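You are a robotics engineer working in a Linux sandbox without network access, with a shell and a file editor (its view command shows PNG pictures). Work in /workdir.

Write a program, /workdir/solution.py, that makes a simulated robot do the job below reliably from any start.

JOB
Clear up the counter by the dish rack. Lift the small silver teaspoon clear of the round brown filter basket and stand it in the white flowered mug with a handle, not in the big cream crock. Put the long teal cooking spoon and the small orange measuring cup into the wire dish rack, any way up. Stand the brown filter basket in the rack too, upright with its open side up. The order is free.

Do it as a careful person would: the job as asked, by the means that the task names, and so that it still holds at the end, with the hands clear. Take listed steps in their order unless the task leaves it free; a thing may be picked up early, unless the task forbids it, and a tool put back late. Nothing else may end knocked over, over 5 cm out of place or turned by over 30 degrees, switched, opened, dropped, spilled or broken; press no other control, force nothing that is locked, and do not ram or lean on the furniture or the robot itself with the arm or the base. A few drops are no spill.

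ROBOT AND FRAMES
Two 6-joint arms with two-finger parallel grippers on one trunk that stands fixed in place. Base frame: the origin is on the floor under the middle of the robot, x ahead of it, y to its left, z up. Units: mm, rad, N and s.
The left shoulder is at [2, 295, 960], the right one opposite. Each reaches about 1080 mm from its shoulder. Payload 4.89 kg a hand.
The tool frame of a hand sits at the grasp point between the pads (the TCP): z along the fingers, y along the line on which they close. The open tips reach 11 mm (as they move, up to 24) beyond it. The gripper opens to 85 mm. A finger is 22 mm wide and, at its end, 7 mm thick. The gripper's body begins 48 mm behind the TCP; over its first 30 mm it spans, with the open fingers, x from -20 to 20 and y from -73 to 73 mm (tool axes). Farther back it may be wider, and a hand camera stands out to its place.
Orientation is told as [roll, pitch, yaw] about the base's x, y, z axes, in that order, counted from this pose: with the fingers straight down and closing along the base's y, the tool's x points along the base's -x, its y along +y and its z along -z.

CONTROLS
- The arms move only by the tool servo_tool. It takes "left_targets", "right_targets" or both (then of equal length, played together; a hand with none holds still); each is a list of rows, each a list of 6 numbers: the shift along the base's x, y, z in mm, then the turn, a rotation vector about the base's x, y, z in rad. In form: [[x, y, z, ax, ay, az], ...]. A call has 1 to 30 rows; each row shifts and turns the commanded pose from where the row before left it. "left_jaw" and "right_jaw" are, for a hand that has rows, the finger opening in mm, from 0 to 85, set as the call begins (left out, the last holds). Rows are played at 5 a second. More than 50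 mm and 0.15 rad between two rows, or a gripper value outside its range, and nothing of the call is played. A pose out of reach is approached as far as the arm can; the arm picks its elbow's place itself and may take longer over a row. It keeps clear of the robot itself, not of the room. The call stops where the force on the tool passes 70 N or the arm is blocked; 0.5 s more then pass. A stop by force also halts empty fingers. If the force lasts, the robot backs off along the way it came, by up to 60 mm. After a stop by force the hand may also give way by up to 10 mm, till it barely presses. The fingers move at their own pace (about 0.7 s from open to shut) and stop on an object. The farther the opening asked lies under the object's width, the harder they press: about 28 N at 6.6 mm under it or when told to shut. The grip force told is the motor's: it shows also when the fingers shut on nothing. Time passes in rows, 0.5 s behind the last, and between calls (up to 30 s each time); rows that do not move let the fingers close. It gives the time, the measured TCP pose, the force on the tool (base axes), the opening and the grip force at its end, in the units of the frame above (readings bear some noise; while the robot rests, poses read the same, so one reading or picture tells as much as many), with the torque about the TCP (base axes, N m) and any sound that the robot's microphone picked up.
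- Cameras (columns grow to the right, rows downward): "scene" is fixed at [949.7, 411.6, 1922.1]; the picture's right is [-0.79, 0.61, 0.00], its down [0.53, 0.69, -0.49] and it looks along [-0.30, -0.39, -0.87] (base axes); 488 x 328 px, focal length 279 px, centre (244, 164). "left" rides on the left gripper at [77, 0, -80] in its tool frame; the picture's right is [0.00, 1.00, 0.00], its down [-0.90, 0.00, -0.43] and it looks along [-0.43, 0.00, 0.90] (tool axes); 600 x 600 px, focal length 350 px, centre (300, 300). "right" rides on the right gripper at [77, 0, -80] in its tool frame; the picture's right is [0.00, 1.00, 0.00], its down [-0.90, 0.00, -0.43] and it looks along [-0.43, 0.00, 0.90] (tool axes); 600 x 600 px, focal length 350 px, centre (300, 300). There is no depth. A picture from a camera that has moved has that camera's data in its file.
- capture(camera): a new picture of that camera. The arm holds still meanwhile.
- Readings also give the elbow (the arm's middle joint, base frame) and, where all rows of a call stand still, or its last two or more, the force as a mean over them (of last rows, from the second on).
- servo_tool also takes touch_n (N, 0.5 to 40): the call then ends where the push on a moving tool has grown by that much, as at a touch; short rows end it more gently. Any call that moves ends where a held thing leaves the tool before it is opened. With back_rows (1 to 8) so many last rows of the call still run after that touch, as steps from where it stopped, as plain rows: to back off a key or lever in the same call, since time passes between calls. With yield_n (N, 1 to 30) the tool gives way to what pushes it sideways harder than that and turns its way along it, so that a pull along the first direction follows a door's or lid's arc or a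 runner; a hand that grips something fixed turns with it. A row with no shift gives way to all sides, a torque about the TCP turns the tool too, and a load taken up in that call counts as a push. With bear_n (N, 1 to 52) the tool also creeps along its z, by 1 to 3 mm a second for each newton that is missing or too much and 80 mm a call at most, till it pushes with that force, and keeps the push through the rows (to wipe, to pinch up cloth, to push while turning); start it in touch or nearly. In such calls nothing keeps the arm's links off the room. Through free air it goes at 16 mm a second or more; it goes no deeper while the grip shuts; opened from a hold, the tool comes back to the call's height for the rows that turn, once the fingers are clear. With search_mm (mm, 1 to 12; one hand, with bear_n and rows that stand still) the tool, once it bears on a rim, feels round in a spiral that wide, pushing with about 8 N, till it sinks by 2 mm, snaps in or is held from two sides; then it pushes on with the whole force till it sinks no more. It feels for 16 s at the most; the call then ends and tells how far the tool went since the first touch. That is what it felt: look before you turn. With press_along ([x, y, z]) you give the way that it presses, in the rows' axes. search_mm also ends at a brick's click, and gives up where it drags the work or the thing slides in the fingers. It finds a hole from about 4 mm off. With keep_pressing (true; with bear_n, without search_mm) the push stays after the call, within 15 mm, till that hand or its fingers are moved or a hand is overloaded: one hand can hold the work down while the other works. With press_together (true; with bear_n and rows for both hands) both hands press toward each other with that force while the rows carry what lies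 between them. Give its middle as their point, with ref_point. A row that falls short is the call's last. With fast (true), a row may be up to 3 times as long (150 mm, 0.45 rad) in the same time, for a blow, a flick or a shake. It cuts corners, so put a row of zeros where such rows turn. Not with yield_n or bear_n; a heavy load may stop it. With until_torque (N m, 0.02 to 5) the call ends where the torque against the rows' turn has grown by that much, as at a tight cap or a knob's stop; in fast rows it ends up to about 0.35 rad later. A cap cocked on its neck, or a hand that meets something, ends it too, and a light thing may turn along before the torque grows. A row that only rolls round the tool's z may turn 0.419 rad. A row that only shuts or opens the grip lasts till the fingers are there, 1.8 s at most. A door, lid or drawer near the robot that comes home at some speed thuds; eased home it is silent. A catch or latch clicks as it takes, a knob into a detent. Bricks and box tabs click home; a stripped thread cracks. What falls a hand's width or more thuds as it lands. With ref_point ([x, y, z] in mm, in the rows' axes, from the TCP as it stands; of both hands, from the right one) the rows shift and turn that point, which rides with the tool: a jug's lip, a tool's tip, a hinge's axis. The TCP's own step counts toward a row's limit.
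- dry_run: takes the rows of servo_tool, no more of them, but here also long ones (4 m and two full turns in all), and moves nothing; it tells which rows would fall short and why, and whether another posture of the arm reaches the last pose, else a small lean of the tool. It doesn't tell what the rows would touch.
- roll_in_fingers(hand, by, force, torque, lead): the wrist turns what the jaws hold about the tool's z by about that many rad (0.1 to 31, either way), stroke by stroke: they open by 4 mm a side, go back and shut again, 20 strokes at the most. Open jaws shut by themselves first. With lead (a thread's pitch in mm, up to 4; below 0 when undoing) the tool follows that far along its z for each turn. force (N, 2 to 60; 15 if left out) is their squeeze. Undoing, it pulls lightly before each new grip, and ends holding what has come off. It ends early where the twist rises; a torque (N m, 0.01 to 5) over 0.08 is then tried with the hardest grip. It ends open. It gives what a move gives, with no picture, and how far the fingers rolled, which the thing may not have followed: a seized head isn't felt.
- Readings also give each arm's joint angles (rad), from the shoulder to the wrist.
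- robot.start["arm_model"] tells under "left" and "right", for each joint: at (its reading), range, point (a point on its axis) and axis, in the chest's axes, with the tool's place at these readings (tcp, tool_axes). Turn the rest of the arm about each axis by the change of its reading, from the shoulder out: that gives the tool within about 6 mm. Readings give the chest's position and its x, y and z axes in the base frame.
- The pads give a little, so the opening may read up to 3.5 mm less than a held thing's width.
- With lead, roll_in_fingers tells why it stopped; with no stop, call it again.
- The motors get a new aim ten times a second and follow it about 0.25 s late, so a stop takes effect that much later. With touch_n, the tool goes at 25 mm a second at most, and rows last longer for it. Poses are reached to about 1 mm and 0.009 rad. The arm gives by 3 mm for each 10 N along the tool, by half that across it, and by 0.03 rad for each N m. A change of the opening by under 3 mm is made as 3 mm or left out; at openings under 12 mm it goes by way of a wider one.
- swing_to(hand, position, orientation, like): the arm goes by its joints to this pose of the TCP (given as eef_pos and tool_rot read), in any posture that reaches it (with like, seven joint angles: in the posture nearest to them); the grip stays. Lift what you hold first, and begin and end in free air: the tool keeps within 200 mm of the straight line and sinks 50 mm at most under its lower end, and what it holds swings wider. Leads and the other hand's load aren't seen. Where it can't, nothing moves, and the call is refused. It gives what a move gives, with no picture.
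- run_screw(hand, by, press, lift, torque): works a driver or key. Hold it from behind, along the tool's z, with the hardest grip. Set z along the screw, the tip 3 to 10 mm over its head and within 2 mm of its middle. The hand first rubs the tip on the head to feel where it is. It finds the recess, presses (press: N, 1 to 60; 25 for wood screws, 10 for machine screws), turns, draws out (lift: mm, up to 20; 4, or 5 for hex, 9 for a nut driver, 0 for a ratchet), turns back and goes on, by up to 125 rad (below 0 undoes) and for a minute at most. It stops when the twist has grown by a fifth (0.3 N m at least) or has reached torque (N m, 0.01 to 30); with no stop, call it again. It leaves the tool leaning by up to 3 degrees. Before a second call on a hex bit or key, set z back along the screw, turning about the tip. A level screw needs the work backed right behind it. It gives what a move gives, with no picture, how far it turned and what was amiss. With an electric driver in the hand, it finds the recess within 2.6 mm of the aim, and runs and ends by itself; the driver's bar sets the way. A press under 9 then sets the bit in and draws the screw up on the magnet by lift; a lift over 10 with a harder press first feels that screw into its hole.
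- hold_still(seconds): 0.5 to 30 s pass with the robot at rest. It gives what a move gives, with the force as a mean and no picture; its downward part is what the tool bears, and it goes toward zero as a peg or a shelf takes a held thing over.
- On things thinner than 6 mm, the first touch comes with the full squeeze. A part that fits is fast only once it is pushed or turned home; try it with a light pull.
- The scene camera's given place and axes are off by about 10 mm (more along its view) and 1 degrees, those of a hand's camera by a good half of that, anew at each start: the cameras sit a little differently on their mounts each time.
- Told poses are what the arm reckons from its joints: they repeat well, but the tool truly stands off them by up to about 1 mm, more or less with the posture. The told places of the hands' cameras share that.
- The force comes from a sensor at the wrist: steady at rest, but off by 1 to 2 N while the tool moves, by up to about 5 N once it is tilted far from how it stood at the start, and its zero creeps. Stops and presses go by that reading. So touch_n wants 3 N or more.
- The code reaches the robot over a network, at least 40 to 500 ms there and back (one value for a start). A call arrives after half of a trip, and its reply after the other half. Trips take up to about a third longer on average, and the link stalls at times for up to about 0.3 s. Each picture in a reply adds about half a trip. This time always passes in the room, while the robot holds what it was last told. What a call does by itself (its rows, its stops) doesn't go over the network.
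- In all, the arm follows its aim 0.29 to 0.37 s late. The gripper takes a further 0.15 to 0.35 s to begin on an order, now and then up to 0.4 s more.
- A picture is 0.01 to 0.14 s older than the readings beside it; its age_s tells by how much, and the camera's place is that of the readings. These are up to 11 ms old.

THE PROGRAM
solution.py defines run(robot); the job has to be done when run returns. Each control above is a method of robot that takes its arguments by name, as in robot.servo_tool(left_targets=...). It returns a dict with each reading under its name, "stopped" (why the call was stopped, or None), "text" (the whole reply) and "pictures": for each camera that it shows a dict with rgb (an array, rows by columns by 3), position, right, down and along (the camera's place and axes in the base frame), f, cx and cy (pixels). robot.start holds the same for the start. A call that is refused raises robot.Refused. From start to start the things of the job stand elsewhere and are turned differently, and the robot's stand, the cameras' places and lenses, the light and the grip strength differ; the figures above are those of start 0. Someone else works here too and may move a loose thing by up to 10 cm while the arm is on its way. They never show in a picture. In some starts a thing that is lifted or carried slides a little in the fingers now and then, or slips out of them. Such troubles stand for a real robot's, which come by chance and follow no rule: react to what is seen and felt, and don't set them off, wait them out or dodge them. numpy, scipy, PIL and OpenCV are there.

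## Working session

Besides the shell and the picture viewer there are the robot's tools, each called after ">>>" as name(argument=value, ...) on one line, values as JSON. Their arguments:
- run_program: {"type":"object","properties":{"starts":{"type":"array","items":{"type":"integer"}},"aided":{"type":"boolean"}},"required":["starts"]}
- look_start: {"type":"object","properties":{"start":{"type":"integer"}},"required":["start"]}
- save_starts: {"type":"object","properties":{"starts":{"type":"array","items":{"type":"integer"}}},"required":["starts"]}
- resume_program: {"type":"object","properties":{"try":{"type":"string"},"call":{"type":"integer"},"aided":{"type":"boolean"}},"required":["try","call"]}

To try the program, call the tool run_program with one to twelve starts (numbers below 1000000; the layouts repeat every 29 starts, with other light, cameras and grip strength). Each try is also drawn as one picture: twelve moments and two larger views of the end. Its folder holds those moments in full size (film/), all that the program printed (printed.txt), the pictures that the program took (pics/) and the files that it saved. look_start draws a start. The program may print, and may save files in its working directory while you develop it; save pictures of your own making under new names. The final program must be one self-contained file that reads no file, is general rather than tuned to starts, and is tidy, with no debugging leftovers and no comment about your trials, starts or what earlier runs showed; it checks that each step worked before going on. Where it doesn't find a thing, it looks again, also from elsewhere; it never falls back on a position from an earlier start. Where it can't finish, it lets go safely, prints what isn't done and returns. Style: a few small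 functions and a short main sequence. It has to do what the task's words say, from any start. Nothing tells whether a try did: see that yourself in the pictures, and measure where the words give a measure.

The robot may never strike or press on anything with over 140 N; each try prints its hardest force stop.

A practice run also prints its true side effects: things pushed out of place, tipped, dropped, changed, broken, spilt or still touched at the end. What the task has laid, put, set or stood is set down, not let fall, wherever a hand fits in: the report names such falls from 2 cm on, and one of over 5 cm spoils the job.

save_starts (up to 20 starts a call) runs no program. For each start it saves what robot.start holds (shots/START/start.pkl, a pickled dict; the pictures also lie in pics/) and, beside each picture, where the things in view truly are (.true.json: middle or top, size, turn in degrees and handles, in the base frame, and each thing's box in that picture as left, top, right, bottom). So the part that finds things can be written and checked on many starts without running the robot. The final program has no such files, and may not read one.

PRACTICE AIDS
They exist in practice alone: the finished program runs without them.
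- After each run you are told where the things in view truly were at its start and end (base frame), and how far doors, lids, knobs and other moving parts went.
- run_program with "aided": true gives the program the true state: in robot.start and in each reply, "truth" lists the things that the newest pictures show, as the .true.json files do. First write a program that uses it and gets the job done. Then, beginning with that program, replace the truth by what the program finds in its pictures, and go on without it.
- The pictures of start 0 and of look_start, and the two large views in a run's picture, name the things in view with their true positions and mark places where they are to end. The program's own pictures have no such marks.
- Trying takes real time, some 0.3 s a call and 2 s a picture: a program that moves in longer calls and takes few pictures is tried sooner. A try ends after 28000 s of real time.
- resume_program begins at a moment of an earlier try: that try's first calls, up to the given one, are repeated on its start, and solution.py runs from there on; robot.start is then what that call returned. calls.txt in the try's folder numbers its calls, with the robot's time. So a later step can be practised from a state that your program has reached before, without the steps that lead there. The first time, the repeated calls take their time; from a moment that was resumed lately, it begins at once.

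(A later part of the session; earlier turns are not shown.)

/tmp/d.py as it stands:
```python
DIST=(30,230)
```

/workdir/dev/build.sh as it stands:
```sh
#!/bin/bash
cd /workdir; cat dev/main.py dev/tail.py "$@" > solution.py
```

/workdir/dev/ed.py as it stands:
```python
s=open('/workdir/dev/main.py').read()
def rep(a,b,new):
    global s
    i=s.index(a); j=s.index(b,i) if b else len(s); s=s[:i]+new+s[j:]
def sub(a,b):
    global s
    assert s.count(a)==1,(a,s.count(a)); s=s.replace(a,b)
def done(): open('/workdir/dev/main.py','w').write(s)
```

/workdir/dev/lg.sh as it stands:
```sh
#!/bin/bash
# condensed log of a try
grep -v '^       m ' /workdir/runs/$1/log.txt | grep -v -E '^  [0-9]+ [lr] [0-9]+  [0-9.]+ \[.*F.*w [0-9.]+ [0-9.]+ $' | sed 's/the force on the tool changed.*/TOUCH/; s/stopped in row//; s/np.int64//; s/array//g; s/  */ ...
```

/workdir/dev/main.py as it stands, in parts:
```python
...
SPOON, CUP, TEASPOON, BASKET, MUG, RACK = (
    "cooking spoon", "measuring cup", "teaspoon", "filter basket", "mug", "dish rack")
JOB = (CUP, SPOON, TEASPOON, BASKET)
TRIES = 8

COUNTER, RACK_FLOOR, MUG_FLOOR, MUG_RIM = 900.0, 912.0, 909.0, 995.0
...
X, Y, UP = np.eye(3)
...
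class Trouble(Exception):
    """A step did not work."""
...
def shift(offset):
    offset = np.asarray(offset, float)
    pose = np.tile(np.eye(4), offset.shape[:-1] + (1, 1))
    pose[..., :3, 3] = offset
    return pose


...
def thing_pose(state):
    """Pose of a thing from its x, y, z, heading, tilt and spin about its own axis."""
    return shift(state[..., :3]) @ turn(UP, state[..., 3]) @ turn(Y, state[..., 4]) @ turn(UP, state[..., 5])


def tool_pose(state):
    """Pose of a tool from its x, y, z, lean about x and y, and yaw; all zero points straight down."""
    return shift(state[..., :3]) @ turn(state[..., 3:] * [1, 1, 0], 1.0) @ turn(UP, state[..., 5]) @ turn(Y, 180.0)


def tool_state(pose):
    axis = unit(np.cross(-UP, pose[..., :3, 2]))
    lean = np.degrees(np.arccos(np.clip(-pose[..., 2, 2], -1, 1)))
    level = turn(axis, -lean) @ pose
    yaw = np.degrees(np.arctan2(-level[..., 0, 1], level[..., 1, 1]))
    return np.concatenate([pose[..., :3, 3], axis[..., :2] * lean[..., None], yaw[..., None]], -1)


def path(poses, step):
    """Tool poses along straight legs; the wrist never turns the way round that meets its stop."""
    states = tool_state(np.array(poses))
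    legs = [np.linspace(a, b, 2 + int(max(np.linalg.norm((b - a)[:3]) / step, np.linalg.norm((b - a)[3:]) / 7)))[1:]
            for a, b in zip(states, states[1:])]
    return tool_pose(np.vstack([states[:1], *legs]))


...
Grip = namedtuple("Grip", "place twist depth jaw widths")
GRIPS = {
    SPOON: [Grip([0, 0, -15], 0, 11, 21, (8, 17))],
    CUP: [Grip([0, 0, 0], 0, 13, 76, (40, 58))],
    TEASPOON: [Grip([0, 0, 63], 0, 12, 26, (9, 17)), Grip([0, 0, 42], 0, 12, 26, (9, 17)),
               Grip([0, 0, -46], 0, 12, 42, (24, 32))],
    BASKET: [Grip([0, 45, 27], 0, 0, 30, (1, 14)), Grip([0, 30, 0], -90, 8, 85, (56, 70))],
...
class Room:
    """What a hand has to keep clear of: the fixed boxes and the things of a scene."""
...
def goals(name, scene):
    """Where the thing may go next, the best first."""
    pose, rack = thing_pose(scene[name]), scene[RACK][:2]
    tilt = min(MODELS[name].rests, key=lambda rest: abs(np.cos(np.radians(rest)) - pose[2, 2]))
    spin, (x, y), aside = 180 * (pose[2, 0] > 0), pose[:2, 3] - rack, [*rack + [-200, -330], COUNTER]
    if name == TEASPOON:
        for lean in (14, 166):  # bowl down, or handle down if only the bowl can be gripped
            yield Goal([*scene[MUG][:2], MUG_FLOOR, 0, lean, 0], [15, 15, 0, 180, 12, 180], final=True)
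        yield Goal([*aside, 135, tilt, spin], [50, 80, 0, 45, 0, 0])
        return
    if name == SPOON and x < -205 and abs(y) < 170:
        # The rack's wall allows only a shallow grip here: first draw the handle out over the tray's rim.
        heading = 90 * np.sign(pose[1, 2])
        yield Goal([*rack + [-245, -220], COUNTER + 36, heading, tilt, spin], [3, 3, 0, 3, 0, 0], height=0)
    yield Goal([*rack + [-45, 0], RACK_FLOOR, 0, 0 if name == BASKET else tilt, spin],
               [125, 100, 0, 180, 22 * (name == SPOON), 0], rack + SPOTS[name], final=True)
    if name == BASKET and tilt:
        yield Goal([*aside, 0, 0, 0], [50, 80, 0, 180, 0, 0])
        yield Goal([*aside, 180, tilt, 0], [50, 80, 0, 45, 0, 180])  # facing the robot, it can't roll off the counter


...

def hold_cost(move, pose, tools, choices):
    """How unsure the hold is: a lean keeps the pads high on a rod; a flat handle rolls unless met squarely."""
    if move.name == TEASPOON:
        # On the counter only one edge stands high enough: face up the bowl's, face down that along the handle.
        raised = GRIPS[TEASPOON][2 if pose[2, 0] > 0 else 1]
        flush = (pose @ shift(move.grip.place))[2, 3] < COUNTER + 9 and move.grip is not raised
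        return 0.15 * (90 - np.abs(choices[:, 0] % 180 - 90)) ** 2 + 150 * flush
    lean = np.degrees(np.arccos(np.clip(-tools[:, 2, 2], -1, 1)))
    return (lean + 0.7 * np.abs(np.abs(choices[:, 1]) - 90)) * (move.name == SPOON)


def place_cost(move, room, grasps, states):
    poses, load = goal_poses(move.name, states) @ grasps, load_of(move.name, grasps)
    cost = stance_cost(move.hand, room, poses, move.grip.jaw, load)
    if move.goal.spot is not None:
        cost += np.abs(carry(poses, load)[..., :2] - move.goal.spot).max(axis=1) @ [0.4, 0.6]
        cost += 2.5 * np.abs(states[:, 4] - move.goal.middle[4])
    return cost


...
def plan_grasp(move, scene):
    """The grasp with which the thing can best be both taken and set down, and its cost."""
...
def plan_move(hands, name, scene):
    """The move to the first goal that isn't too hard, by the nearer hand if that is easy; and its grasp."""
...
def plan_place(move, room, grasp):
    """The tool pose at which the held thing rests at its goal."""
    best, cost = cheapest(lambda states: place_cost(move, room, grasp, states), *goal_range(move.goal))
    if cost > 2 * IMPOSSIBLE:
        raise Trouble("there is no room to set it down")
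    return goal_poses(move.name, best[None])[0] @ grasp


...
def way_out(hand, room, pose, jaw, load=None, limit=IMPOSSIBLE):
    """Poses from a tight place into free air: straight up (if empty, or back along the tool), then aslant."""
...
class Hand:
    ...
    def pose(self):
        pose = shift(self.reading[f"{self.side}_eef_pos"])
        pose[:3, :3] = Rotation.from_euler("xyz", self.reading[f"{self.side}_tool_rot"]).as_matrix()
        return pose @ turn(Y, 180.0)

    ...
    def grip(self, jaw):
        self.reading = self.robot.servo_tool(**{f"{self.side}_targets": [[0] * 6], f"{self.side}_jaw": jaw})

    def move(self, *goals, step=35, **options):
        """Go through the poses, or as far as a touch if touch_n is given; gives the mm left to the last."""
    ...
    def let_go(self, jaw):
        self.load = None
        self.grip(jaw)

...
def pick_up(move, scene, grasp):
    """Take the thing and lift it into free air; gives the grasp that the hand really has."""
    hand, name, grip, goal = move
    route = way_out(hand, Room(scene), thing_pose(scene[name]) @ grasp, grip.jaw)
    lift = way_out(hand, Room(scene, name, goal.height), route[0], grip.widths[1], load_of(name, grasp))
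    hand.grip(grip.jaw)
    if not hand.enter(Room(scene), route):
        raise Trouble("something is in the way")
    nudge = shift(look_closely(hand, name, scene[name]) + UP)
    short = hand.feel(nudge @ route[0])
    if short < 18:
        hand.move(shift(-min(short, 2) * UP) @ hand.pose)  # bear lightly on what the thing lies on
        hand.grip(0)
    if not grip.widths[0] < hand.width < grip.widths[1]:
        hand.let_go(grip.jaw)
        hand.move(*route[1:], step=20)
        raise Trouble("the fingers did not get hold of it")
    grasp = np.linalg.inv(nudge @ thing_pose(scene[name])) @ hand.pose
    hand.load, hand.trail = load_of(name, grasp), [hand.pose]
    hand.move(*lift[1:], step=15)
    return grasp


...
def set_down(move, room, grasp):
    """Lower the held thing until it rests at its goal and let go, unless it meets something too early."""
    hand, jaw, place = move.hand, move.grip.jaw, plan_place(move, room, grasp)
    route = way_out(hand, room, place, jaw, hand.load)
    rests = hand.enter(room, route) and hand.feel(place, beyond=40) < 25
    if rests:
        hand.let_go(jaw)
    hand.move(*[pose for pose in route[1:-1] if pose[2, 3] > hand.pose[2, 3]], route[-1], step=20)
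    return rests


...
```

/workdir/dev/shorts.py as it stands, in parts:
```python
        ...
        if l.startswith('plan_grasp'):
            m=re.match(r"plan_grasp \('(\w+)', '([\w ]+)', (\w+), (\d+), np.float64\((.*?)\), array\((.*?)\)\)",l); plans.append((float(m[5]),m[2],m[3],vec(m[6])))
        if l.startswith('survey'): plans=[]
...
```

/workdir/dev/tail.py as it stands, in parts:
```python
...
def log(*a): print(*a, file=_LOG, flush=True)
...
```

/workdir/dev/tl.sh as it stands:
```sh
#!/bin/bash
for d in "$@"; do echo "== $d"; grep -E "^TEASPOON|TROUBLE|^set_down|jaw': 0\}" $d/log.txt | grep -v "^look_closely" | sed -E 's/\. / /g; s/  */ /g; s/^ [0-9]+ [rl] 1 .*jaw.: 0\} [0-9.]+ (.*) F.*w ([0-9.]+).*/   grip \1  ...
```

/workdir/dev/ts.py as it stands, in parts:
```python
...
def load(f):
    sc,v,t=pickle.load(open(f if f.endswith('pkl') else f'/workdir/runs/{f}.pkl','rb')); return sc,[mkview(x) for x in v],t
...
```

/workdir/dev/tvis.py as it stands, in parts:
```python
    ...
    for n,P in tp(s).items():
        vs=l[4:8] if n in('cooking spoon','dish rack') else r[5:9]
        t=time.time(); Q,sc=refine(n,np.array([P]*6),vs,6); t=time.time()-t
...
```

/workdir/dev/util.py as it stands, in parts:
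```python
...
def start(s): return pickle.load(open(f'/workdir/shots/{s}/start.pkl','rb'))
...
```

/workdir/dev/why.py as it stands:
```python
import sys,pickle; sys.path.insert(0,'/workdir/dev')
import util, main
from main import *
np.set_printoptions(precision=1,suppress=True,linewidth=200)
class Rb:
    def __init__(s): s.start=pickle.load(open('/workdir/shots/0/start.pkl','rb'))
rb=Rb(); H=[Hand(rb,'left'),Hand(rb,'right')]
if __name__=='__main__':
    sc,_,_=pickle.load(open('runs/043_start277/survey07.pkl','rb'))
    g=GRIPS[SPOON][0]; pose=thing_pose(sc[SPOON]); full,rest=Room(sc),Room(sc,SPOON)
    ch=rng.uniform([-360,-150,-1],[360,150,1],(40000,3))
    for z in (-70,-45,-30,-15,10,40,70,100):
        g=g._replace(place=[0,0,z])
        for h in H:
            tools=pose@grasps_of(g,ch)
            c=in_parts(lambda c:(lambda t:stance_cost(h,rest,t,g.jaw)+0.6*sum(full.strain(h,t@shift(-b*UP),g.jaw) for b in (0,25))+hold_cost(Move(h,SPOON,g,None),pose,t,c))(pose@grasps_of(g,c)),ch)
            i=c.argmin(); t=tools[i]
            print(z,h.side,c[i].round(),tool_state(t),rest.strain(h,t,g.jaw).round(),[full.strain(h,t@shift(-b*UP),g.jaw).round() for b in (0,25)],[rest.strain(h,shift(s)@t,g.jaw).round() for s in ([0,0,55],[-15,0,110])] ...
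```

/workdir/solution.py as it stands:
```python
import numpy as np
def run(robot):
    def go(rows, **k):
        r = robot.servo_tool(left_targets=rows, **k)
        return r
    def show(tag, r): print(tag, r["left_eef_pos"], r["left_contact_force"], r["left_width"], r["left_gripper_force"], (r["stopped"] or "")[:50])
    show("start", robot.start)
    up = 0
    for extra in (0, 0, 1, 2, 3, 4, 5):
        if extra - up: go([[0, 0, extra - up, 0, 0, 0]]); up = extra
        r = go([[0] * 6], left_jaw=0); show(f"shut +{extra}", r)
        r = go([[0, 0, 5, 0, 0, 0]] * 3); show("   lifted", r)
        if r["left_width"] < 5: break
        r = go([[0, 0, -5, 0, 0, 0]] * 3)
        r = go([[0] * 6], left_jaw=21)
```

>>> resume_program(try="043_start277", call=74)

```text
start 277: the program ran to its end; ended at 255 s after 26 calls; force stops 0; side effects: none; picture: runs/044_start277/film.png
truly, at the start (base frame, mm): teaspoon middle [810.0, -191.0, 969.0], turned 180.0 degrees; mug middle [645.0, -423.0, 948.0], turned -26.0 degrees; cooking spoon middle [645.0, 47.0, 911.0], turned -177.0 degrees; dish rack top [855.0, 85.0, 911.0], turned 180.0 degrees; coffee filter basket middle [810.0, -190.0, 933.0], turned 180.0 degrees; quarter cup measure middle [601.0, -222.0, 918.0], turned 85.0 degrees
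truly, at the end (base frame, mm): teaspoon middle [810.0, -191.0, 969.0], turned 180.0 degrees; mug middle [645.0, -423.0, 948.0], turned -26.0 degrees; cooking spoon middle [650.0, 47.0, 911.0], turned -177.0 degrees; dish rack top [855.0, 85.0, 911.0], turned 180.0 degrees; coffee filter basket middle [810.0, -190.0, 933.0], turned 180.0 degrees; quarter cup measure middle [863.0, 71.0, 930.0], turned 126.0 degrees; drain board middle [865.0, 85.0, 908.0], turned 180.0 degrees; dish rack middle [895.0, 85.0, 962.0], turned 180.0 degrees; glass cupboard left door middle [838.0, -376.0, 1459.0], turned to 0.0 degrees (shut 0.0, open 95.0); towel drawer middle [864.0, -266.0, 719.0], slid to -0.0 (shut 0.0, open 402.0)
truly, parts that move: glass cupboard left door turns from 0 (shut) to 95 (open) degrees: 0 at the start, 0 to 0 on the way, 0 at the end; towel drawer slides from 0 (shut) to 402 (open) mm: -0 at the start, -0 to -0 on the way, -0 at the end
start [638.7, 31.8, 931.4] [-0.4, -0.2, 5.3] 21.1 0.0 
shut +0 [639.0, 31.8, 930.2] [-0.1, 0.0, 3.9] 11.9 39.8 
   lifted [638.7, 32.1, 943.9] [-0.1, -0.3, 0.1] 11.9 39.6 
shut +0 [638.5, 32.1, 930.5] [-0.5, -0.6, 3.3] 11.9 40.7 
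   lifted [638.6, 31.4, 944.1] [0.5, -0.3, -1.1] 11.9 39.8 
shut +1 [638.7, 31.5, 930.6] [0.3, -0.9, 3.7] 11.9 39.9 
   lifted [638.2, 32.1, 945.1] [-0.2, -0.2, -0.6] 11.9 39.4 
shut +2 [638.7, 31.9, 931.4] [0.3, -0.1, 0.8] 11.9 39.7 
   lifted [638.5, 32.0, 945.8] [0.2, -0.2, -0.7] 11.9 39.6 
shut +3 [638.6, 31.8, 932.4] [0.4, -0.5, 1.0] 11.6 40.3 
   lifted [638.7, 32.0, 947.0] [-0.3, -0.2, -0.2] 11.6 39.7 
shut +4 [638.6, 32.0, 933.7] [0.3, -0.5, 0.6] 10.9 39.6 
   lifted [638.7, 32.0, 946.7] [0.4, 0.1, -0.4] 0.0 30.1 stopped in row 3 (left hand): the held thing left
```

```bash
cd /workdir && cat > /tmp/e.py <<'E'
exec(open('/workdir/dev/ed.py').read())
sub("    SPOON: [Grip([0, 0, -15], 0, 11, 21, (8, 17))],", "    SPOON: [Grip([0, 0, -15], 0, 11, 21, (8, 17)), Grip([4, 0, -75], 0, 9, 76, (54, 68))],")
sub("x < -205 and abs(y) < 170:", "x < -205 and abs(y) < 195:")
rep("def hold_cost(", "def place_cost(", '''def hold_cost(move, pose, tools, choices):
    """How unsure the hold is: a lean keeps the pads high on a rod; a flat part rolls unless met squarely."""
    askew = 0.15 * (90 - np.abs(choices[:, 0] % 180 - 90)) ** 2
    if move.name == TEASPOON:
        # On the counter only one edge stands high enough: face up the bowl's, face down that along the handle.
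        raised = GRIPS[TEASPOON][2 if pose[2, 0] > 0 else 1]
        return askew + 150 * ((pose @ shift(move.grip.place))[2, 3] < COUNTER + 9 and move.grip is not raised)
    if move.name == SPOON:
        lean = np.degrees(np.arccos(np.clip(-tools[:, 2, 2], -1, 1)))
        return lean + 0.7 * np.abs(np.abs(choices[:, 1]) - 90) + (askew + 50) * (move.grip is not GRIPS[SPOON][0])
    return 0


''')
sub('''    route = way_out(hand, room, place, jaw, hand.load)
    rests =''','''    if not move.goal.height:  # it comes in low, so that it can't fall far
        place = shift(-30 * UP) @ place
    route = way_out(hand, room, place, jaw, hand.load)
    rests =''')
done()
E
python /tmp/e.py && cat > /tmp/t.py <<'E'
import sys,time; sys.path.insert(0,'/workdir/dev')
from why import *
sc,_,_=pickle.load(open('runs/043_start277/survey07.pkl','rb'))
t=time.time(); m,g=plan_move(H,SPOON,sc); print(m.hand.side,m.grip,m.goal.final,tool_state(thing_pose(sc[SPOON])@g),plan_grasp(m,sc)[1],tool_state(plan_place(m,Room(sc,SPOON,m.goal.height),g)),time.time()-t)
E
python /tmp/t.py
cat > dev/drop_spoon.py <<'E'

# ---- dev only: open the jaws once while the cooking spoon is carried, to practise the recovery
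JOB=(CUP,SPOON)
_LEFT=[None]; _R=[]
_move=Hand.move
def _m(self,*goals,step=35,**o):
    if not _R:
        _R.append(np.random.default_rng(int(self.robot.start["pictures"]["left"]["rgb"].sum()))); _LEFT[0]=_R[0].uniform(*DIST)
    if self.load is not None and _LEFT[0] is not None and self.width<20:
        P=path([self.pose,*goals],3); d=np.r_[0,np.cumsum(np.linalg.norm(np.diff(P[:,:3,3],axis=0),axis=1))]
        if d[-1]>_LEFT[0]:
            k=np.searchsorted(d,_LEFT[0]); _LEFT[0]=None; w=self.width
            Q=tool_pose(tool_state(P[k])+[_R[0].uniform(*SIDE),0,8,0,0,_R[0].uniform(-8,8)])
            _move(self,*P[max(1,k//2):k+1:max(1,k-k//2)],P[k],step=step); _move(self,Q,step=4,touch_n=4)
            self.let_go(min(85,w+14)); self.grip(0); log("INJECTED",tool_state(self.pose))
            raise Trouble("injected drop")
        _LEFT[0]-=d[-1]
    return _move(self,*goals,step=step,**o)
Hand.move=_m
E
echo "DIST=(60,200); SIDE=(-5,28)" > /tmp/d.py; dev/build.sh dev/drop_spoon.py /tmp/d.py
```

```text
left Grip(place=[4, 0, -75], twist=0, depth=9, jaw=76, widths=(54, 68)) False [ 675.6 -150.4  924.9    0.    -0.    89.8] 72.46632219026462 [ 651.9 -211.9  948.7  -14.9    0.8   87. ] 59.709190130233765
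```

>>> run_program(starts=[300,301,302,303,304,305,306,307], aided=true)

```text
start 300: the program ran to its end; ended at 512 s after 179 calls; force stops 0; side effects: none; picture: runs/045_start300/film.png
truly, at the start (base frame, mm): teaspoon middle [860.0, -141.0, 969.0], turned 180.0 degrees; mug middle [766.0, -444.0, 948.0], turned 22.0 degrees; cooking spoon middle [695.0, 97.0, 911.0], turned -177.0 degrees; dish rack top [905.0, 135.0, 911.0], turned 180.0 degrees; coffee filter basket middle [860.0, -140.0, 933.0], turned 180.0 degrees; quarter cup measure middle [664.0, -284.0, 918.0], turned 153.0 degrees
truly, at the end (base frame, mm): teaspoon middle [860.0, -141.0, 969.0], turned 180.0 degrees; mug middle [766.0, -444.0, 948.0], turned 22.0 degrees; cooking spoon middle [892.0, 203.0, 919.0], turned -83.0 degrees; dish rack top [905.0, 135.0, 911.0], turned 180.0 degrees; coffee filter basket middle [860.0, -140.0, 933.0], turned 180.0 degrees; quarter cup measure middle [913.0, 124.0, 930.0], turned -157.0 degrees
truly, parts that move: glass cupboard left door turns from 0 (shut) to 95 (open) degrees: 0 at the start, 0 to 0 on the way, 0 at the end; towel drawer slides from 0 (shut) to 402 (open) mm: -0 at the start, -0 to -0 on the way, -0 at the end
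measuring cup: it is no longer where it was
cooking spoon: injected drop
done

start 301: the program ran to its end; ended at 466 s after 159 calls; force stops 0; side effects: none; picture: runs/045_start301/film.png
truly, at the start (base frame, mm): teaspoon middle [910.0, -142.0, 969.0], turned 180.0 degrees; mug middle [768.0, -423.0, 948.0], turned -156.0 degrees; cooking spoon middle [745.0, 97.0, 911.0], turned -177.0 degrees; dish rack top [955.0, 135.0, 911.0], turned 180.0 degrees; coffee filter basket middle [910.0, -140.0, 933.0], turned 180.0 degrees; quarter cup measure middle [847.0, -260.0, 918.0], turned 110.0 degrees
truly, at the end (base frame, mm): teaspoon middle [910.0, -142.0, 969.0], turned 180.0 degrees; mug middle [768.0, -423.0, 948.0], turned -156.0 degrees; cooking spoon middle [949.0, 206.0, 919.0], turned -86.0 degrees; dish rack top [964.0, 132.0, 911.0], turned -178.0 degrees; coffee filter basket middle [910.0, -140.0, 933.0], turned 180.0 degrees; quarter cup measure middle [966.0, 120.0, 930.0], turned 160.0 degrees
truly, parts that move: glass cupboard left door turns from 0 (shut) to 95 (open) degrees: 0 at the start, 0 to 0 on the way, 0 at the end
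cooking spoon: injected drop
done

start 302: the program ran to its end; ended at 485 s after 156 calls; force stops 0; side effects: none; picture: runs/045_start302/film.png
truly, at the start (base frame, mm): teaspoon middle [860.0, -142.0, 969.0], turned 180.0 degrees; mug middle [784.0, -358.0, 948.0], turned -109.0 degrees; cooking spoon middle [695.0, 97.0, 911.0], turned -177.0 degrees; dish rack top [905.0, 135.0, 911.0], turned 180.0 degrees; coffee filter basket middle [860.0, -140.0, 933.0], turned 180.0 degrees; quarter cup measure middle [751.0, -223.0, 918.0], turned -44.0 degrees
truly, at the end (base frame, mm): teaspoon middle [860.0, -142.0, 969.0], turned 180.0 degrees; mug middle [784.0, -358.0, 948.0], turned -109.0 degrees; cooking spoon middle [894.0, 200.0, 919.0], turned -83.0 degrees; dish rack top [905.0, 135.0, 911.0], turned 180.0 degrees; coffee filter basket middle [860.0, -140.0, 933.0], turned 180.0 degrees; quarter cup measure middle [916.0, 126.0, 930.0], turned -25.0 degrees
truly, parts that move: glass cupboard left door turns from 0 (shut) to 95 (open) degrees: 0 at the start, 0 to 0 on the way, 0 at the end
cooking spoon: it slipped out of the fingers
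done

start 303: the program ran to its end; ended at 519 s after 183 calls; force stops 0; side effects: none; picture: runs/045_start303/film.png
truly, at the start (base frame, mm): teaspoon middle [860.0, -192.0, 969.0], turned 180.0 degrees; mug middle [811.0, -469.0, 948.0], turned 109.0 degrees; cooking spoon middle [695.0, 47.0, 911.0], turned -177.0 degrees; dish rack top [905.0, 85.0, 911.0], turned 180.0 degrees; coffee filter basket middle [860.0, -190.0, 933.0], turned 180.0 degrees; quarter cup measure middle [708.0, -218.0, 918.0], turned 1.0 degrees
truly, at the end (base frame, mm): teaspoon middle [860.0, -192.0, 969.0], turned 180.0 degrees; mug middle [811.0, -469.0, 948.0], turned 109.0 degrees; cooking spoon middle [892.0, 151.0, 919.0], turned -83.0 degrees; dish rack top [905.0, 85.0, 911.0], turned 180.0 degrees; coffee filter basket middle [860.0, -190.0, 933.0], turned 180.0 degrees; quarter cup measure middle [913.0, 76.0, 930.0], turned 0.0 degrees
truly, parts that move: glass cupboard left door turns from 0 (shut) to 95 (open) degrees: 0 at the start, 0 to 0 on the way, 0 at the end
cooking spoon: injected drop
cooking spoon: the fingers did not get hold of it
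done

start 304: the program ran to its end; ended at 600 s after 205 calls; force stops 0; side effects: cooking spoon was let fall 2 cm into its place; picture: runs/045_start304/film.png
truly, at the start (base frame, mm): teaspoon middle [860.0, -92.0, 969.0], turned 180.0 degrees; mug middle [724.0, -396.0, 948.0], turned -172.0 degrees; cooking spoon middle [695.0, 147.0, 911.0], turned -177.0 degrees; dish rack top [905.0, 185.0, 911.0], turned 180.0 degrees; coffee filter basket middle [860.0, -90.0, 933.0], turned 180.0 degrees; quarter cup measure middle [714.0, -154.0, 918.0], turned 5.0 degrees
truly, at the end (base frame, mm): teaspoon middle [860.0, -92.0, 969.0], turned 180.0 degrees; mug middle [724.0, -396.0, 948.0], turned -172.0 degrees; cooking spoon middle [912.0, 257.0, 919.0], turned -84.0 degrees; dish rack top [908.0, 183.0, 911.0], turned -179.0 degrees; coffee filter basket middle [860.0, -90.0, 933.0], turned 180.0 degrees; quarter cup measure middle [912.0, 171.0, 930.0], turned 34.0 degrees; peppercorns jar middle [665.0, -570.0, 943.0], turned -150.0 degrees
truly, parts that move: glass cupboard left door turns from 0 (shut) to 95 (open) degrees: 0 at the start, 0 to 0 on the way, 0 at the end
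cooking spoon: it slipped out of the fingers
cooking spoon: it slipped out of the fingers
cooking spoon: it slipped out of the fingers
done

start 305: the program ran to its end; ended at 442 s after 159 calls; force stops 0; side effects: none; picture: runs/045_start305/film.png
truly, at the start (base frame, mm): teaspoon middle [860.0, -91.0, 969.0], turned 180.0 degrees; mug middle [812.0, -269.0, 948.0], turned 40.0 degrees; cooking spoon middle [695.0, 147.0, 911.0], turned -177.0 degrees; dish rack top [905.0, 185.0, 911.0], turned 180.0 degrees; coffee filter basket middle [860.0, -90.0, 933.0], turned 180.0 degrees; quarter cup measure middle [658.0, -73.0, 918.0], turned -103.0 degrees
truly, at the end (base frame, mm): teaspoon middle [860.0, -91.0, 969.0], turned 180.0 degrees; mug middle [812.0, -269.0, 948.0], turned 40.0 degrees; cooking spoon middle [893.0, 252.0, 919.0], turned -83.0 degrees; dish rack top [905.0, 185.0, 911.0], turned -180.0 degrees; coffee filter basket middle [860.0, -90.0, 933.0], turned 180.0 degrees; quarter cup measure middle [906.0, 175.0, 930.0], turned -72.0 degrees; peppercorns jar middle [665.0, -570.0, 943.0], turned -150.0 degrees
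truly, parts that move: glass cupboard left door turns from 0 (shut) to 95 (open) degrees: 0 at the start, 0 to 0 on the way, 0 at the end; towel drawer slides from 0 (shut) to 402 (open) mm: -0 at the start, -0 to -0 on the way, -0 at the end
cooking spoon: injected drop
done

start 306: the program ran to its end; ended at 450 s after 159 calls; force stops 0; side effects: none; picture: runs/045_start306/film.png
truly, at the start (base frame, mm): teaspoon middle [810.0, -191.0, 969.0], turned 180.0 degrees; mug middle [645.0, -423.0, 948.0], turned -26.0 degrees; cooking spoon middle [645.0, 47.0, 911.0], turned -177.0 degrees; dish rack top [855.0, 85.0, 911.0], turned 180.0 degrees; coffee filter basket middle [810.0, -190.0, 933.0], turned 180.0 degrees; quarter cup measure middle [601.0, -222.0, 918.0], turned 85.0 degrees
truly, at the end (base frame, mm): teaspoon middle [810.0, -191.0, 969.0], turned 180.0 degrees; mug middle [645.0, -423.0, 948.0], turned -26.0 degrees; cooking spoon middle [846.0, 149.0, 919.0], turned 83.0 degrees; dish rack top [857.0, 85.0, 911.0], turned -180.0 degrees; coffee filter basket middle [810.0, -190.0, 933.0], turned 180.0 degrees; quarter cup measure middle [868.0, 72.0, 930.0], turned 153.0 degrees; glass cupboard left door middle [838.0, -376.0, 1459.0], turned to 0.0 degrees (shut 0.0, open 95.0)
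truly, parts that move: glass cupboard left door turns from 0 (shut) to 95 (open) degrees: 0 at the start, 0 to 0 on the way, 0 at the end
cooking spoon: injected drop
done

start 307: the program ran to its end; ended at 449 s after 159 calls; force stops 0; side effects: none; picture: runs/045_start307/film.png
truly, at the start (base frame, mm): teaspoon middle [860.0, -192.0, 969.0], turned 180.0 degrees; mug middle [697.0, -456.0, 948.0], turned 128.0 degrees; cooking spoon middle [695.0, 47.0, 911.0], turned -177.0 degrees; dish rack top [905.0, 85.0, 911.0], turned 180.0 degrees; coffee filter basket middle [860.0, -190.0, 933.0], turned 180.0 degrees; quarter cup measure middle [696.0, -187.0, 918.0], turned 170.0 degrees
truly, at the end (base frame, mm): teaspoon middle [860.0, -192.0, 969.0], turned 180.0 degrees; mug middle [697.0, -456.0, 948.0], turned 128.0 degrees; cooking spoon middle [894.0, 151.0, 919.0], turned -84.0 degrees; dish rack top [905.0, 85.0, 911.0], turned 180.0 degrees; coffee filter basket middle [860.0, -190.0, 933.0], turned 180.0 degrees; quarter cup measure middle [915.0, 72.0, 930.0], turned 154.0 degrees
truly, parts that move: glass cupboard left door turns from 0 (shut) to 95 (open) degrees: 0 at the start, 0 to 0 on the way, 0 at the end
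cooking spoon: injected drop
done
```

```bash
cd /workdir && cp dev/main.py solution.py; for s in 301 302 303 304 306; do echo "== $s"; dev/lg.sh 045_start$s | awk '/^survey/{n++} n>=2' | sed 's/np.float64//' | grep -E "^ cooking spoon|^ dish rack|plan_grasp|TROUBLE|INJ|left the|TOUCH|_jaw': 0|check_hold" | sed -E "s/'cooking spoon', //; s/[()']//g; s/ t [0-9.]+$//; s/left hand: //" | cut -c1-140; done
```

```text
== 301
 dish rack [994. 133.1 900. -0. 0. 0. ] 0.58
 cooking spoon [745. 97.3 911.2 93.1 90.5 180. ] 0.67 true [745.0, 97.0, 911.0] yaw -177.0 tilt 0
plan_grasp left, False, 21, 33.0, [742.3, 82.3, 921.8, 0.5, -18.7, -86.8]
 73 l 22 {touch_n: 4} 215.4 [738.6 81.8 931.3 0.7 -18.7 -86.9] F [-0.5, -1.2, 1.0] w 21.3 0.1 19 TOUCH
 75 l 1 {left_jaw: 0} 218.0 [738.4 81.7 930.7 0.7 -18.9 -87. ] F [-0.2, -1.5, 2.8] w 11.9 25.9 
 78 l 7 {touch_n: 4} 226.0 [756.5 46.2 971.5 0.7 -18.5 -84. ] F [0.3, -1.2, -1.0] w 11.9 25.8 7 TOUCH
 80 l 1 {left_jaw: 0} 229.0 [756.3 46.3 971. 0.6 -18.8 -83.5] F [0.3, -0.9, 0.0] w 0.0 20.8 
INJECTED [756.3 46.3 971. 0.6 -18.8 -83.5]
set_down TROUBLE injected drop
 dish rack [1001.8 133. 900. 0.3 0. 0. ] 0.50
 cooking spoon [758.8 80.7 910.3 98.7 90.6 180. ] 0.62 true [759.0, 80.0, 911.0] yaw -171.0 tilt 10
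plan_grasp left, False, 21, 41.0, [756.9, 65.4, 920.6, 2.8, -22.5, -81.2]
 101 l 23 {touch_n: 4} 301.1 [753.6 64.8 931.9 3.1 -22.5 -81.2] F [0.1, -0.7, 0.9] w 20.6 0.0 20 TOUCH
 103 l 1 {left_jaw: 0} 303.5 [752.8 64.9 930.7 2.7 -22.4 -81. ] F [-0.2, -1.4, 3.0] w 11.9 26.2 
 107 l 30 {touch_n: 4} 315.9 [ 752.7 -100. 937.3 1.1 -22.7 -87.2] F [0.5, -1.6, 0.9] w 11.9 25.7 19 TOUCH
 dish rack [1002.4 133.3 900. 0.9 0. 0. ] 0.49
 cooking spoon [759.6 -85. 917.7 95.4 82.3 180. ] 0.73 true [760.0, -85.0, 918.0] yaw -175.0 tilt 8
plan_grasp left, True, 21, 93.0, [760.2, -98.5, 926.6, -6.5, -3.8, -85.2]
 132 l 1 {left_jaw: 0} 396.7 [759.5 -98.8 926.5 -6.4 -3.7 -85.2] F [0.0, 0.1, -0.3] w 11.5 25.8 
check_hold swing, -0.0,  true [956.0, 203.0, 1158.0] yaw -88.0 tilt 17, [11. , 0.8, 6.6], [14.6, 0.8, 6.2], [13.6, -0.1, 7. ]
 141 l 30 {touch_n: 4} 430.2 [961.7 204.7 938.2 4.1 -14.5 3.2] F [0.5, -0.4, 0.8] w 11.5 26.0 18 TOUCH
 dish rack [1003.1 131.7 900. 0.1 0. 0. ] 0.47
 cooking spoon [ 952.3 206.1 916.7 -176.4 89.5 180. ] 0.59 true [949.0, 206.0, 919.0] yaw -86.0 tilt 10
== 302
 dish rack [943.9 134.3 900. -0.2 0. 0. ] 0.59
 cooking spoon [695.3 98.4 911. 92.9 91.4 180. ] 0.70 true [695.0, 97.0, 911.0] yaw -177.0 tilt 0
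plan_grasp left, False, 21, 34.0, [692.5, 83.5, 921.8, -0.3, -19.1, -86.9]
 73 l 23 {touch_n: 4} 228.4 [688.9 83.6 931.8 -0.3 -19.2 -87. ] F [-0.6, 0.3, -0.1] w 21.1 0.1 20 TOUCH
 75 l 1 {left_jaw: 0} 231.0 [688.9 83.4 930.8 -0.3 -19.2 -87.1] F [-0.5, -0.1, 2.5] w 11.9 21.1 
 77 l 3 237.4 [677.5 35.7 966.5 -0.2 -19.2 -87. ] F [-0.5, 0.4, -0.8] w 0.0 16.5 3 the held thing left the tool; the comman
set_down TROUBLE it slipped out of the fingers
 dish rack [944.2 133.7 900. -0.1 0. 0. ] 0.58
 cooking spoon [688.6 72.9 910.3 98.3 90.6 180. ] 0.69 true [689.0, 72.0, 911.0] yaw -172.0 tilt 10
plan_grasp left, False, 21, 29.0, [687.8, 57.7, 921.1, 1.7, -15.9, -81.6]
 98 l 22 {touch_n: 4} 312.3 [685.7 56.9 931.3 1.5 -16.2 -81.8] F [-0.3, 0.1, 0.6] w 20.7 0.0 20 TOUCH
 100 l 1 {left_jaw: 0} 315.1 [685.6 56.4 930.8 1.8 -16.3 -81.4] F [-0.4, -0.5, 2.6] w 11.9 21.0 
 104 l 30 {touch_n: 4} 329.1 [ 694.3 -102.6 939.6 1. -16.5 -87. ] F [-0.5, 0.3, -1.5] w 11.9 21.3 18 TOUCH
 dish rack [943.9 134.2 900. -0.1 0. 0. ] 0.58
 cooking spoon [698.8 -86.3 918. 93.9 82.4 180. ] 0.76 true [699.0, -88.0, 918.0] yaw -176.0 tilt 8
plan_grasp left, True, 21, 79.0, [ 699.7, -101.4, 927. , 1.3, -0.6, -86.2]
 129 l 1 {left_jaw: 0} 412.2 [ 701. -101.1 927.9 1.3 -0.3 -86.3] F [0.7, -0.4, 0.2] w 11.9 20.9 
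check_hold swing, -0.0,  true [900.0, 201.0, 1158.0] yaw -84.0 tilt 17, [11.8, 0.2, 7.9], [14.7, 0.2, 9.2], [12.6, 0.7, 10.8]
 138 l 30 {touch_n: 4} 446.7 [905.2 202.2 937. 1.1 -6.3 6.5] F [0.4, 0.0, 0.5] w 11.6 21.1 18 TOUCH
 dish rack [944. 134.4 900. -0.1 0. 0. ] 0.59
 cooking spoon [ 894.5 200.4 918.3 -172.9 90. 180. ] 0.58 true [894.0, 200.0, 919.0] yaw -83.0 tilt 10
== 303
 dish rack [943.7 85.5 900. 0.2 0. 0. ] 0.58
 cooking spoon [695.5 49.5 909.5 92.9 91.1 180. ] 0.70 true [695.0, 47.0, 911.0] yaw -177.0 tilt 0
plan_grasp left, False, 21, 34.0, [692.7, 34.5, 920.2, -0.1, -18.9, -86.9]
 73 l 22 {touch_n: 4} 203.1 [689.4 33.4 931. -0.2 -19.1 -86.9] F [-0.4, -0.8, 1.0] w 20.7 0.1 20 TOUCH
 75 l 1 {left_jaw: 0} 205.3 [689.4 33.4 929.8 -0.2 -19.3 -86.9] F [0.2, -1.4, 2.3] w 12.0 27.8 
 80 l 1 {left_jaw: 0} 215.7 [706.1 -66.3 975.7 0.3 -18.7 -81.4] F [-0.1, -0.8, 0.4] w 0.0 22.7 
INJECTED [706.1 -66.3 975.7 0.3 -18.7 -81.4]
set_down TROUBLE injected drop
 dish rack [943.7 84.7 900. -0.1 0. 0. ] 0.57
 cooking spoon [715.5 -49.6 916.2 97.8 94.5 180. ] 0.57 true [716.0, -51.0, 920.0] yaw -174.0 tilt 25
plan_grasp left, False, 21, 124.0, [712.6, -66.9, 926.9, 13.9, -26.9, -77.5]
plan_grasp right, False, 21, 124.0, [712.6, -66.9, 926.9, 13.9, -26.9, -77.5]
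plan_grasp left, False, 76, 82.0, [ 725. , -122.7, 927. , -7.9, -7.2, -82.2]
plan_grasp right, False, 76, 70.0, [ 724.6, -123.3, 935.1, -0.5, -4.7, -81.9]
 103 r 1 {right_jaw: 0} 289.0 [ 721.8 -123. 935.1 -0.5 -4.8 -81.7] F [-0.2, 1.0, 0.2] w 13.6 27.7 
pick_up TROUBLE the fingers did not get hold of it
 dish rack [943.7 85.4 900. 0.2 0. 0. ] 0.58
 cooking spoon [702. -73.5 929.1 96.4 75. 180. ] 0.74 true [702.0, -76.0, 930.0] yaw -174.0 tilt 16
plan_grasp left, False, 21, 449.0, [700.7, -94.1, 933.8, 34.7, -16.4, -83.1]
plan_grasp right, False, 21, 292.0, [704.6, -96.6, 931.8, 52.5, 5.8, -83.6]
plan_grasp left, False, 76, 71.0, [ 709.9, -144.5, 914.8, 0. , -0. , -83.6]
plan_grasp right, False, 76, 71.0, [ 710.2, -146.5, 922.6, 0. , 0. , -83.6]
 127 r 1 {right_jaw: 0} 364.6 [ 707.8 -146.6 924.4 -0.1 -0.2 -83.6] F [-0.9, -0.6, 2.7] w 62.8 27.1 
 131 r 30 {touch_n: 4} 377.6 [ 705.3 -205.6 921.1 -15.1 -1.2 -87. ] F [-0.6, -0.2, 0.3] w 62.8 27.1 24 right hand: TOUCH
 dish rack [943.5 85. 900. -0.2 0. 0. ] 0.56
 cooking spoon [ 703.2 -133. 917.1 92.8 82.2 180. ] 0.75 true [703.0, -135.0, 918.0] yaw -177.0 tilt 8
plan_grasp left, True, 21, 79.0, [ 704. , -147.9, 926.1, -0. , -0. , -87.2]
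 156 l 1 {left_jaw: 0} 454.2 [ 704. -147. 926.6 -0.4 0. -87.3] F [-0.1, -0.2, 0.3] w 11.5 27.8 
check_hold swing, -0.0,  true [899.0, 150.0, 1159.0] yaw -85.0 tilt 18, [11.2, -0.1, 5.9], [14. , -0.1, 8.4], [13.3, -0.8, 8.1]
 165 l 30 {touch_n: 4} 486.8 [903.3 153.1 936.2 1.1 -8.4 7.1] F [-0.8, -0.7, 0.6] w 11.5 27.9 18 TOUCH
 dish rack [943.3 85.8 900. 0.4 0. 0. ] 0.56
 cooking spoon [ 893.9 152.8 917.4 -172.6 89.5 180. ] 0.60 true [892.0, 151.0, 919.0] yaw -83.0 tilt 0
== 304
 dish rack [947.5 184.8 900. 0. 0. 0. ] 0.50
 cooking spoon [695.5 149.3 910.6 93.2 90.8 180. ] 0.70 true [695.0, 147.0, 911.0] yaw -177.0 tilt 0
plan_grasp left, False, 21, 31.0, [693.1, 134.3, 921.3, 0.1, -17. , -86.7]
 73 l 23 {touch_n: 4} 209.2 [693.7 133.6 931.4 0.3 -17.1 -86.6] F [0.2, -0.2, 0.7] w 20.7 0.1 21 TOUCH
 75 l 1 {left_jaw: 0} 211.6 [693.5 133.8 930.4 0.5 -17.2 -86.6] F [-0.2, -0.5, 2.7] w 12.0 31.0 
 76 l 5 213.1 [692.8 134.3 965.1 0. -16.8 -86.5] F [0.4, 0.4, -1.0] w 0.0 25.6 5 the held thing left the tool; the comman
pick_up TROUBLE it slipped out of the fingers
 dish rack [946.1 183.3 900. -0.6 0. 0. ] 0.50
 cooking spoon [696.4 153.1 909.3 92.5 91.6 180. ] 0.66 true [696.0, 151.0, 911.0] yaw -177.0 tilt 10
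plan_grasp left, False, 21, 33.0, [693.6, 138.3, 920.1, -0.7, -18.4, -87.2]
 97 l 23 {touch_n: 4} 283.9 [693.5 138.6 931.7 -0.6 -18.4 -87.1] F [0.4, 0.0, 0.1] w 20.7 0.1 20 TOUCH
 99 l 1 {left_jaw: 0} 286.2 [693.3 138.6 930.9 -0.8 -18.7 -87.6] F [0.6, -0.5, 2.8] w 12.0 31.0 
 100 l 5 287.7 [693.1 138.8 963.9 -1. -18.3 -87. ] F [0.4, 0.0, -0.9] w 0.0 24.6 5 the held thing left the tool; the comman
pick_up TROUBLE it slipped out of the fingers
 dish rack [947.5 185. 900. 0.1 0. 0. ] 0.50
 cooking spoon [702.4 158.1 910.8 96.2 90.5 180. ] 0.68 true [702.0, 156.0, 911.0] yaw -174.0 tilt 10
plan_grasp left, False, 21, 37.0, [700. , 142.9, 921.2, 1.9, -21.4, -83.7]
 121 l 23 {touch_n: 4} 359.8 [697.8 143.3 931.8 2.2 -21.3 -83.4] F [0.0, -0.1, 0.0] w 20.7 0.1 20 TOUCH
 123 l 1 {left_jaw: 0} 362.1 [696.4 142.7 930.6 1.9 -21.7 -84. ] F [-3.0, -0.6, 2.6] w 12.0 30.5 
 126 l 6 {touch_n: 4} 371.5 [704.4 77.6 975. 1.7 -21.6 -82.2] F [0.0, -1.0, -0.5] w 0.0 25.4 6 the held thing left the tool; the comman
set_down TROUBLE it slipped out of the fingers
 dish rack [946. 187.5 900. 0.8 0. 0. ] 0.50
 cooking spoon [718. 88.3 917.5 86.3 93.6 180. ] 0.71 true [717.0, 87.0, 917.0] yaw 176.0 tilt 3
plan_grasp left, False, 21, 48.0, [711.6, 74.3, 928. , -5. , -29.1, 87.3]
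 147 l 23 {touch_n: 4} 443.1 [707.7 73.6 932.9 -5. -29.1 87.2] F [0.1, -0.3, 0.1] w 20.7 0.0 22 TOUCH
 149 l 1 {left_jaw: 0} 445.5 [707.3 73.6 931.8 -5.4 -28.9 87.2] F [0.3, -0.5, 1.7] w 12.0 30.8 
 153 l 30 {touch_n: 4} 457.9 [695.8 -45.5 932. -1.8 -29.3 86.8] F [0.4, -0.8, -0.1] w 11.7 30.7 18 TOUCH
 dish rack [945.9 187.8 900. 1. 0. 0. ] 0.49
 cooking spoon [704.4 -30.3 918.3 89.9 82.5 180. ] 0.77 true [704.0, -32.0, 918.0] yaw 179.0 tilt 9
plan_grasp left, True, 21, 84.0, [704.1, -45.4, 927.3, 1.2, -1.3, -90.3]
 178 l 1 {left_jaw: 0} 534.9 [705.6 -43.9 924.9 1.1 -1.4 -90.3] F [0.2, 0.0, -0.3] w 11.7 30.6 
check_hold swing, -45.0,  true [910.0, 255.0, 1165.0] yaw -78.0 tilt 32, [ 1.7, 1. , -1.6], [13.5, 1. , 5.9], [ 1.9, -1. , 5.5]
 187 l 30 {touch_n: 4} 567.1 [913. 256.9 948.5 6.2 -42.2 6.3] F [1.0, -0.5, -1.5] w 12.0 30.9 15 TOUCH
 dish rack [946. 188.2 900. 0.8 0. 0. ] 0.50
 cooking spoon [ 914.7 260.5 918.3 -173.7 90.2 180. ] 0.60 true [912.0, 257.0, 919.0] yaw -84.0 tilt 10
== 306
 dish rack [894.9 83.2 900. -0. 0. 0. ] 0.59
 cooking spoon [646.1 47.2 910.2 92.8 91.7 180. ] 0.69 true [645.0, 47.0, 911.0] yaw -177.0 tilt 0
plan_grasp left, False, 21, 33.0, [643.3, 32.4, 921. , -0.7, -18.8, -87. ]
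 73 l 23 {touch_n: 4} 203.2 [639.4 31.3 931.9 -0.5 -19. -87. ] F [-0.5, 0.5, 0.1] w 21.6 0.2 20 TOUCH
 75 l 1 {left_jaw: 0} 206.0 [639.3 31.4 930.7 -0.5 -19. -87. ] F [-0.4, 0.5, 2.2] w 12.0 24.7 
 80 l 1 {left_jaw: 0} 217.6 [662.8 -75.7 975.3 0.4 -19.1 -84.4] F [-0.4, 0.7, -0.9] w 0.0 18.2 
INJECTED [662.8 -75.7 975.3 0.4 -19.1 -84.4]
set_down TROUBLE injected drop
 dish rack [896.1 83.7 900. 0.2 0. 0. ] 0.57
 cooking spoon [674.5 -75.6 931.4 92.1 75.2 180. ] 0.72 true [674.0, -76.0, 930.0] yaw -178.0 tilt 15
plan_grasp left, False, 21, 295.0, [675. , -90.1, 938.6, -0. , -0. , -87.9]
plan_grasp right, False, 21, 227.0, [675.4, -99.6, 933.1, 59.7, 2.2, -87.9]
plan_grasp left, False, 76, 73.0, [ 677.1, -147. , 917.4, 0.1, -0. , 92.1]
plan_grasp right, False, 76, 73.0, [ 677.1, -147. , 917.4, 0.1, -0. , 92.1]
 103 l 1 {left_jaw: 0} 293.1 [ 677.2 -146.7 918.9 -0.2 -0.2 92.2] F [-0.5, 0.5, 2.9] w 62.8 24.7 
 107 l 30 {touch_n: 4} 306.6 [ 649. -206.3 920.7 -15.3 0.5 87. ] F [-0.5, 0.0, 0.6] w 62.8 24.7 21 TOUCH
 dish rack [896.2 84.9 900. -0. 0. 0. ] 0.55
 cooking spoon [ 652.8 -134.1 920. 87. 82. 180. ] 0.72 true [653.0, -135.0, 918.0] yaw 177.0 tilt 8
plan_grasp left, True, 21, 82.0, [ 651.9, -150.5, 928.8, 8. , -0.4, 87. ]
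 132 l 1 {left_jaw: 0} 385.1 [ 654.4 -150.4 929.1 7.9 -0.6 86.8] F [0.2, 0.6, 0.1] w 12.0 24.7 
check_hold swing, -0.0,  true [848.0, 149.0, 1164.0] yaw 82.0 tilt 18, [-13.2, 1. , 12.4], [-14.9, 1. , 10.3], [-13.2, -0.8, 13.5]
 141 l 30 {touch_n: 4} 418.7 [832.5 150.6 936.1 -0.2 -0.2 -7.2] F [-0.3, 0.4, 0.7] w 11.5 24.9 20 TOUCH
 dish rack [895.8 84.3 900. 0.4 0. 0. ] 0.56
 cooking spoon [849.6 147.7 918.6 -7. 91.3 180. ] 0.55 true [846.0, 149.0, 919.0] yaw 83.0 tilt 0
```

```bash
cd /workdir && cat > /tmp/e.py <<'E'
exec(open('/workdir/dev/ed.py').read())
sub("Grip([4, 0, -75], 0, 9, 76, (54, 68))","Grip([0, 0, -75], 0, 5, 76, (54, 68))")
sub("TRIES = 8","TRIES = 12")
sub("[-245, -220]","[-250, -220]")
sub("    hand.move(*lift[1:], step=15)\n","    hand.move(*shift((hand.pose - route[0])[:3, 3] * [1, 1, 0]) @ lift[1:], step=15)\n")
done()
E
python /tmp/e.py && python - <<'E'
import numpy as np
print((np.eye(4) @ [np.eye(4)]*1).shape, len([*np.eye(4) @ [np.eye(4),np.eye(4)][0:]]))
E
echo "DIST=(290,640); SIDE=(-5,5)" > /tmp/d.py; dev/build.sh dev/drop_spoon.py /tmp/d.py
```

```text
(1, 4, 4) 2
```

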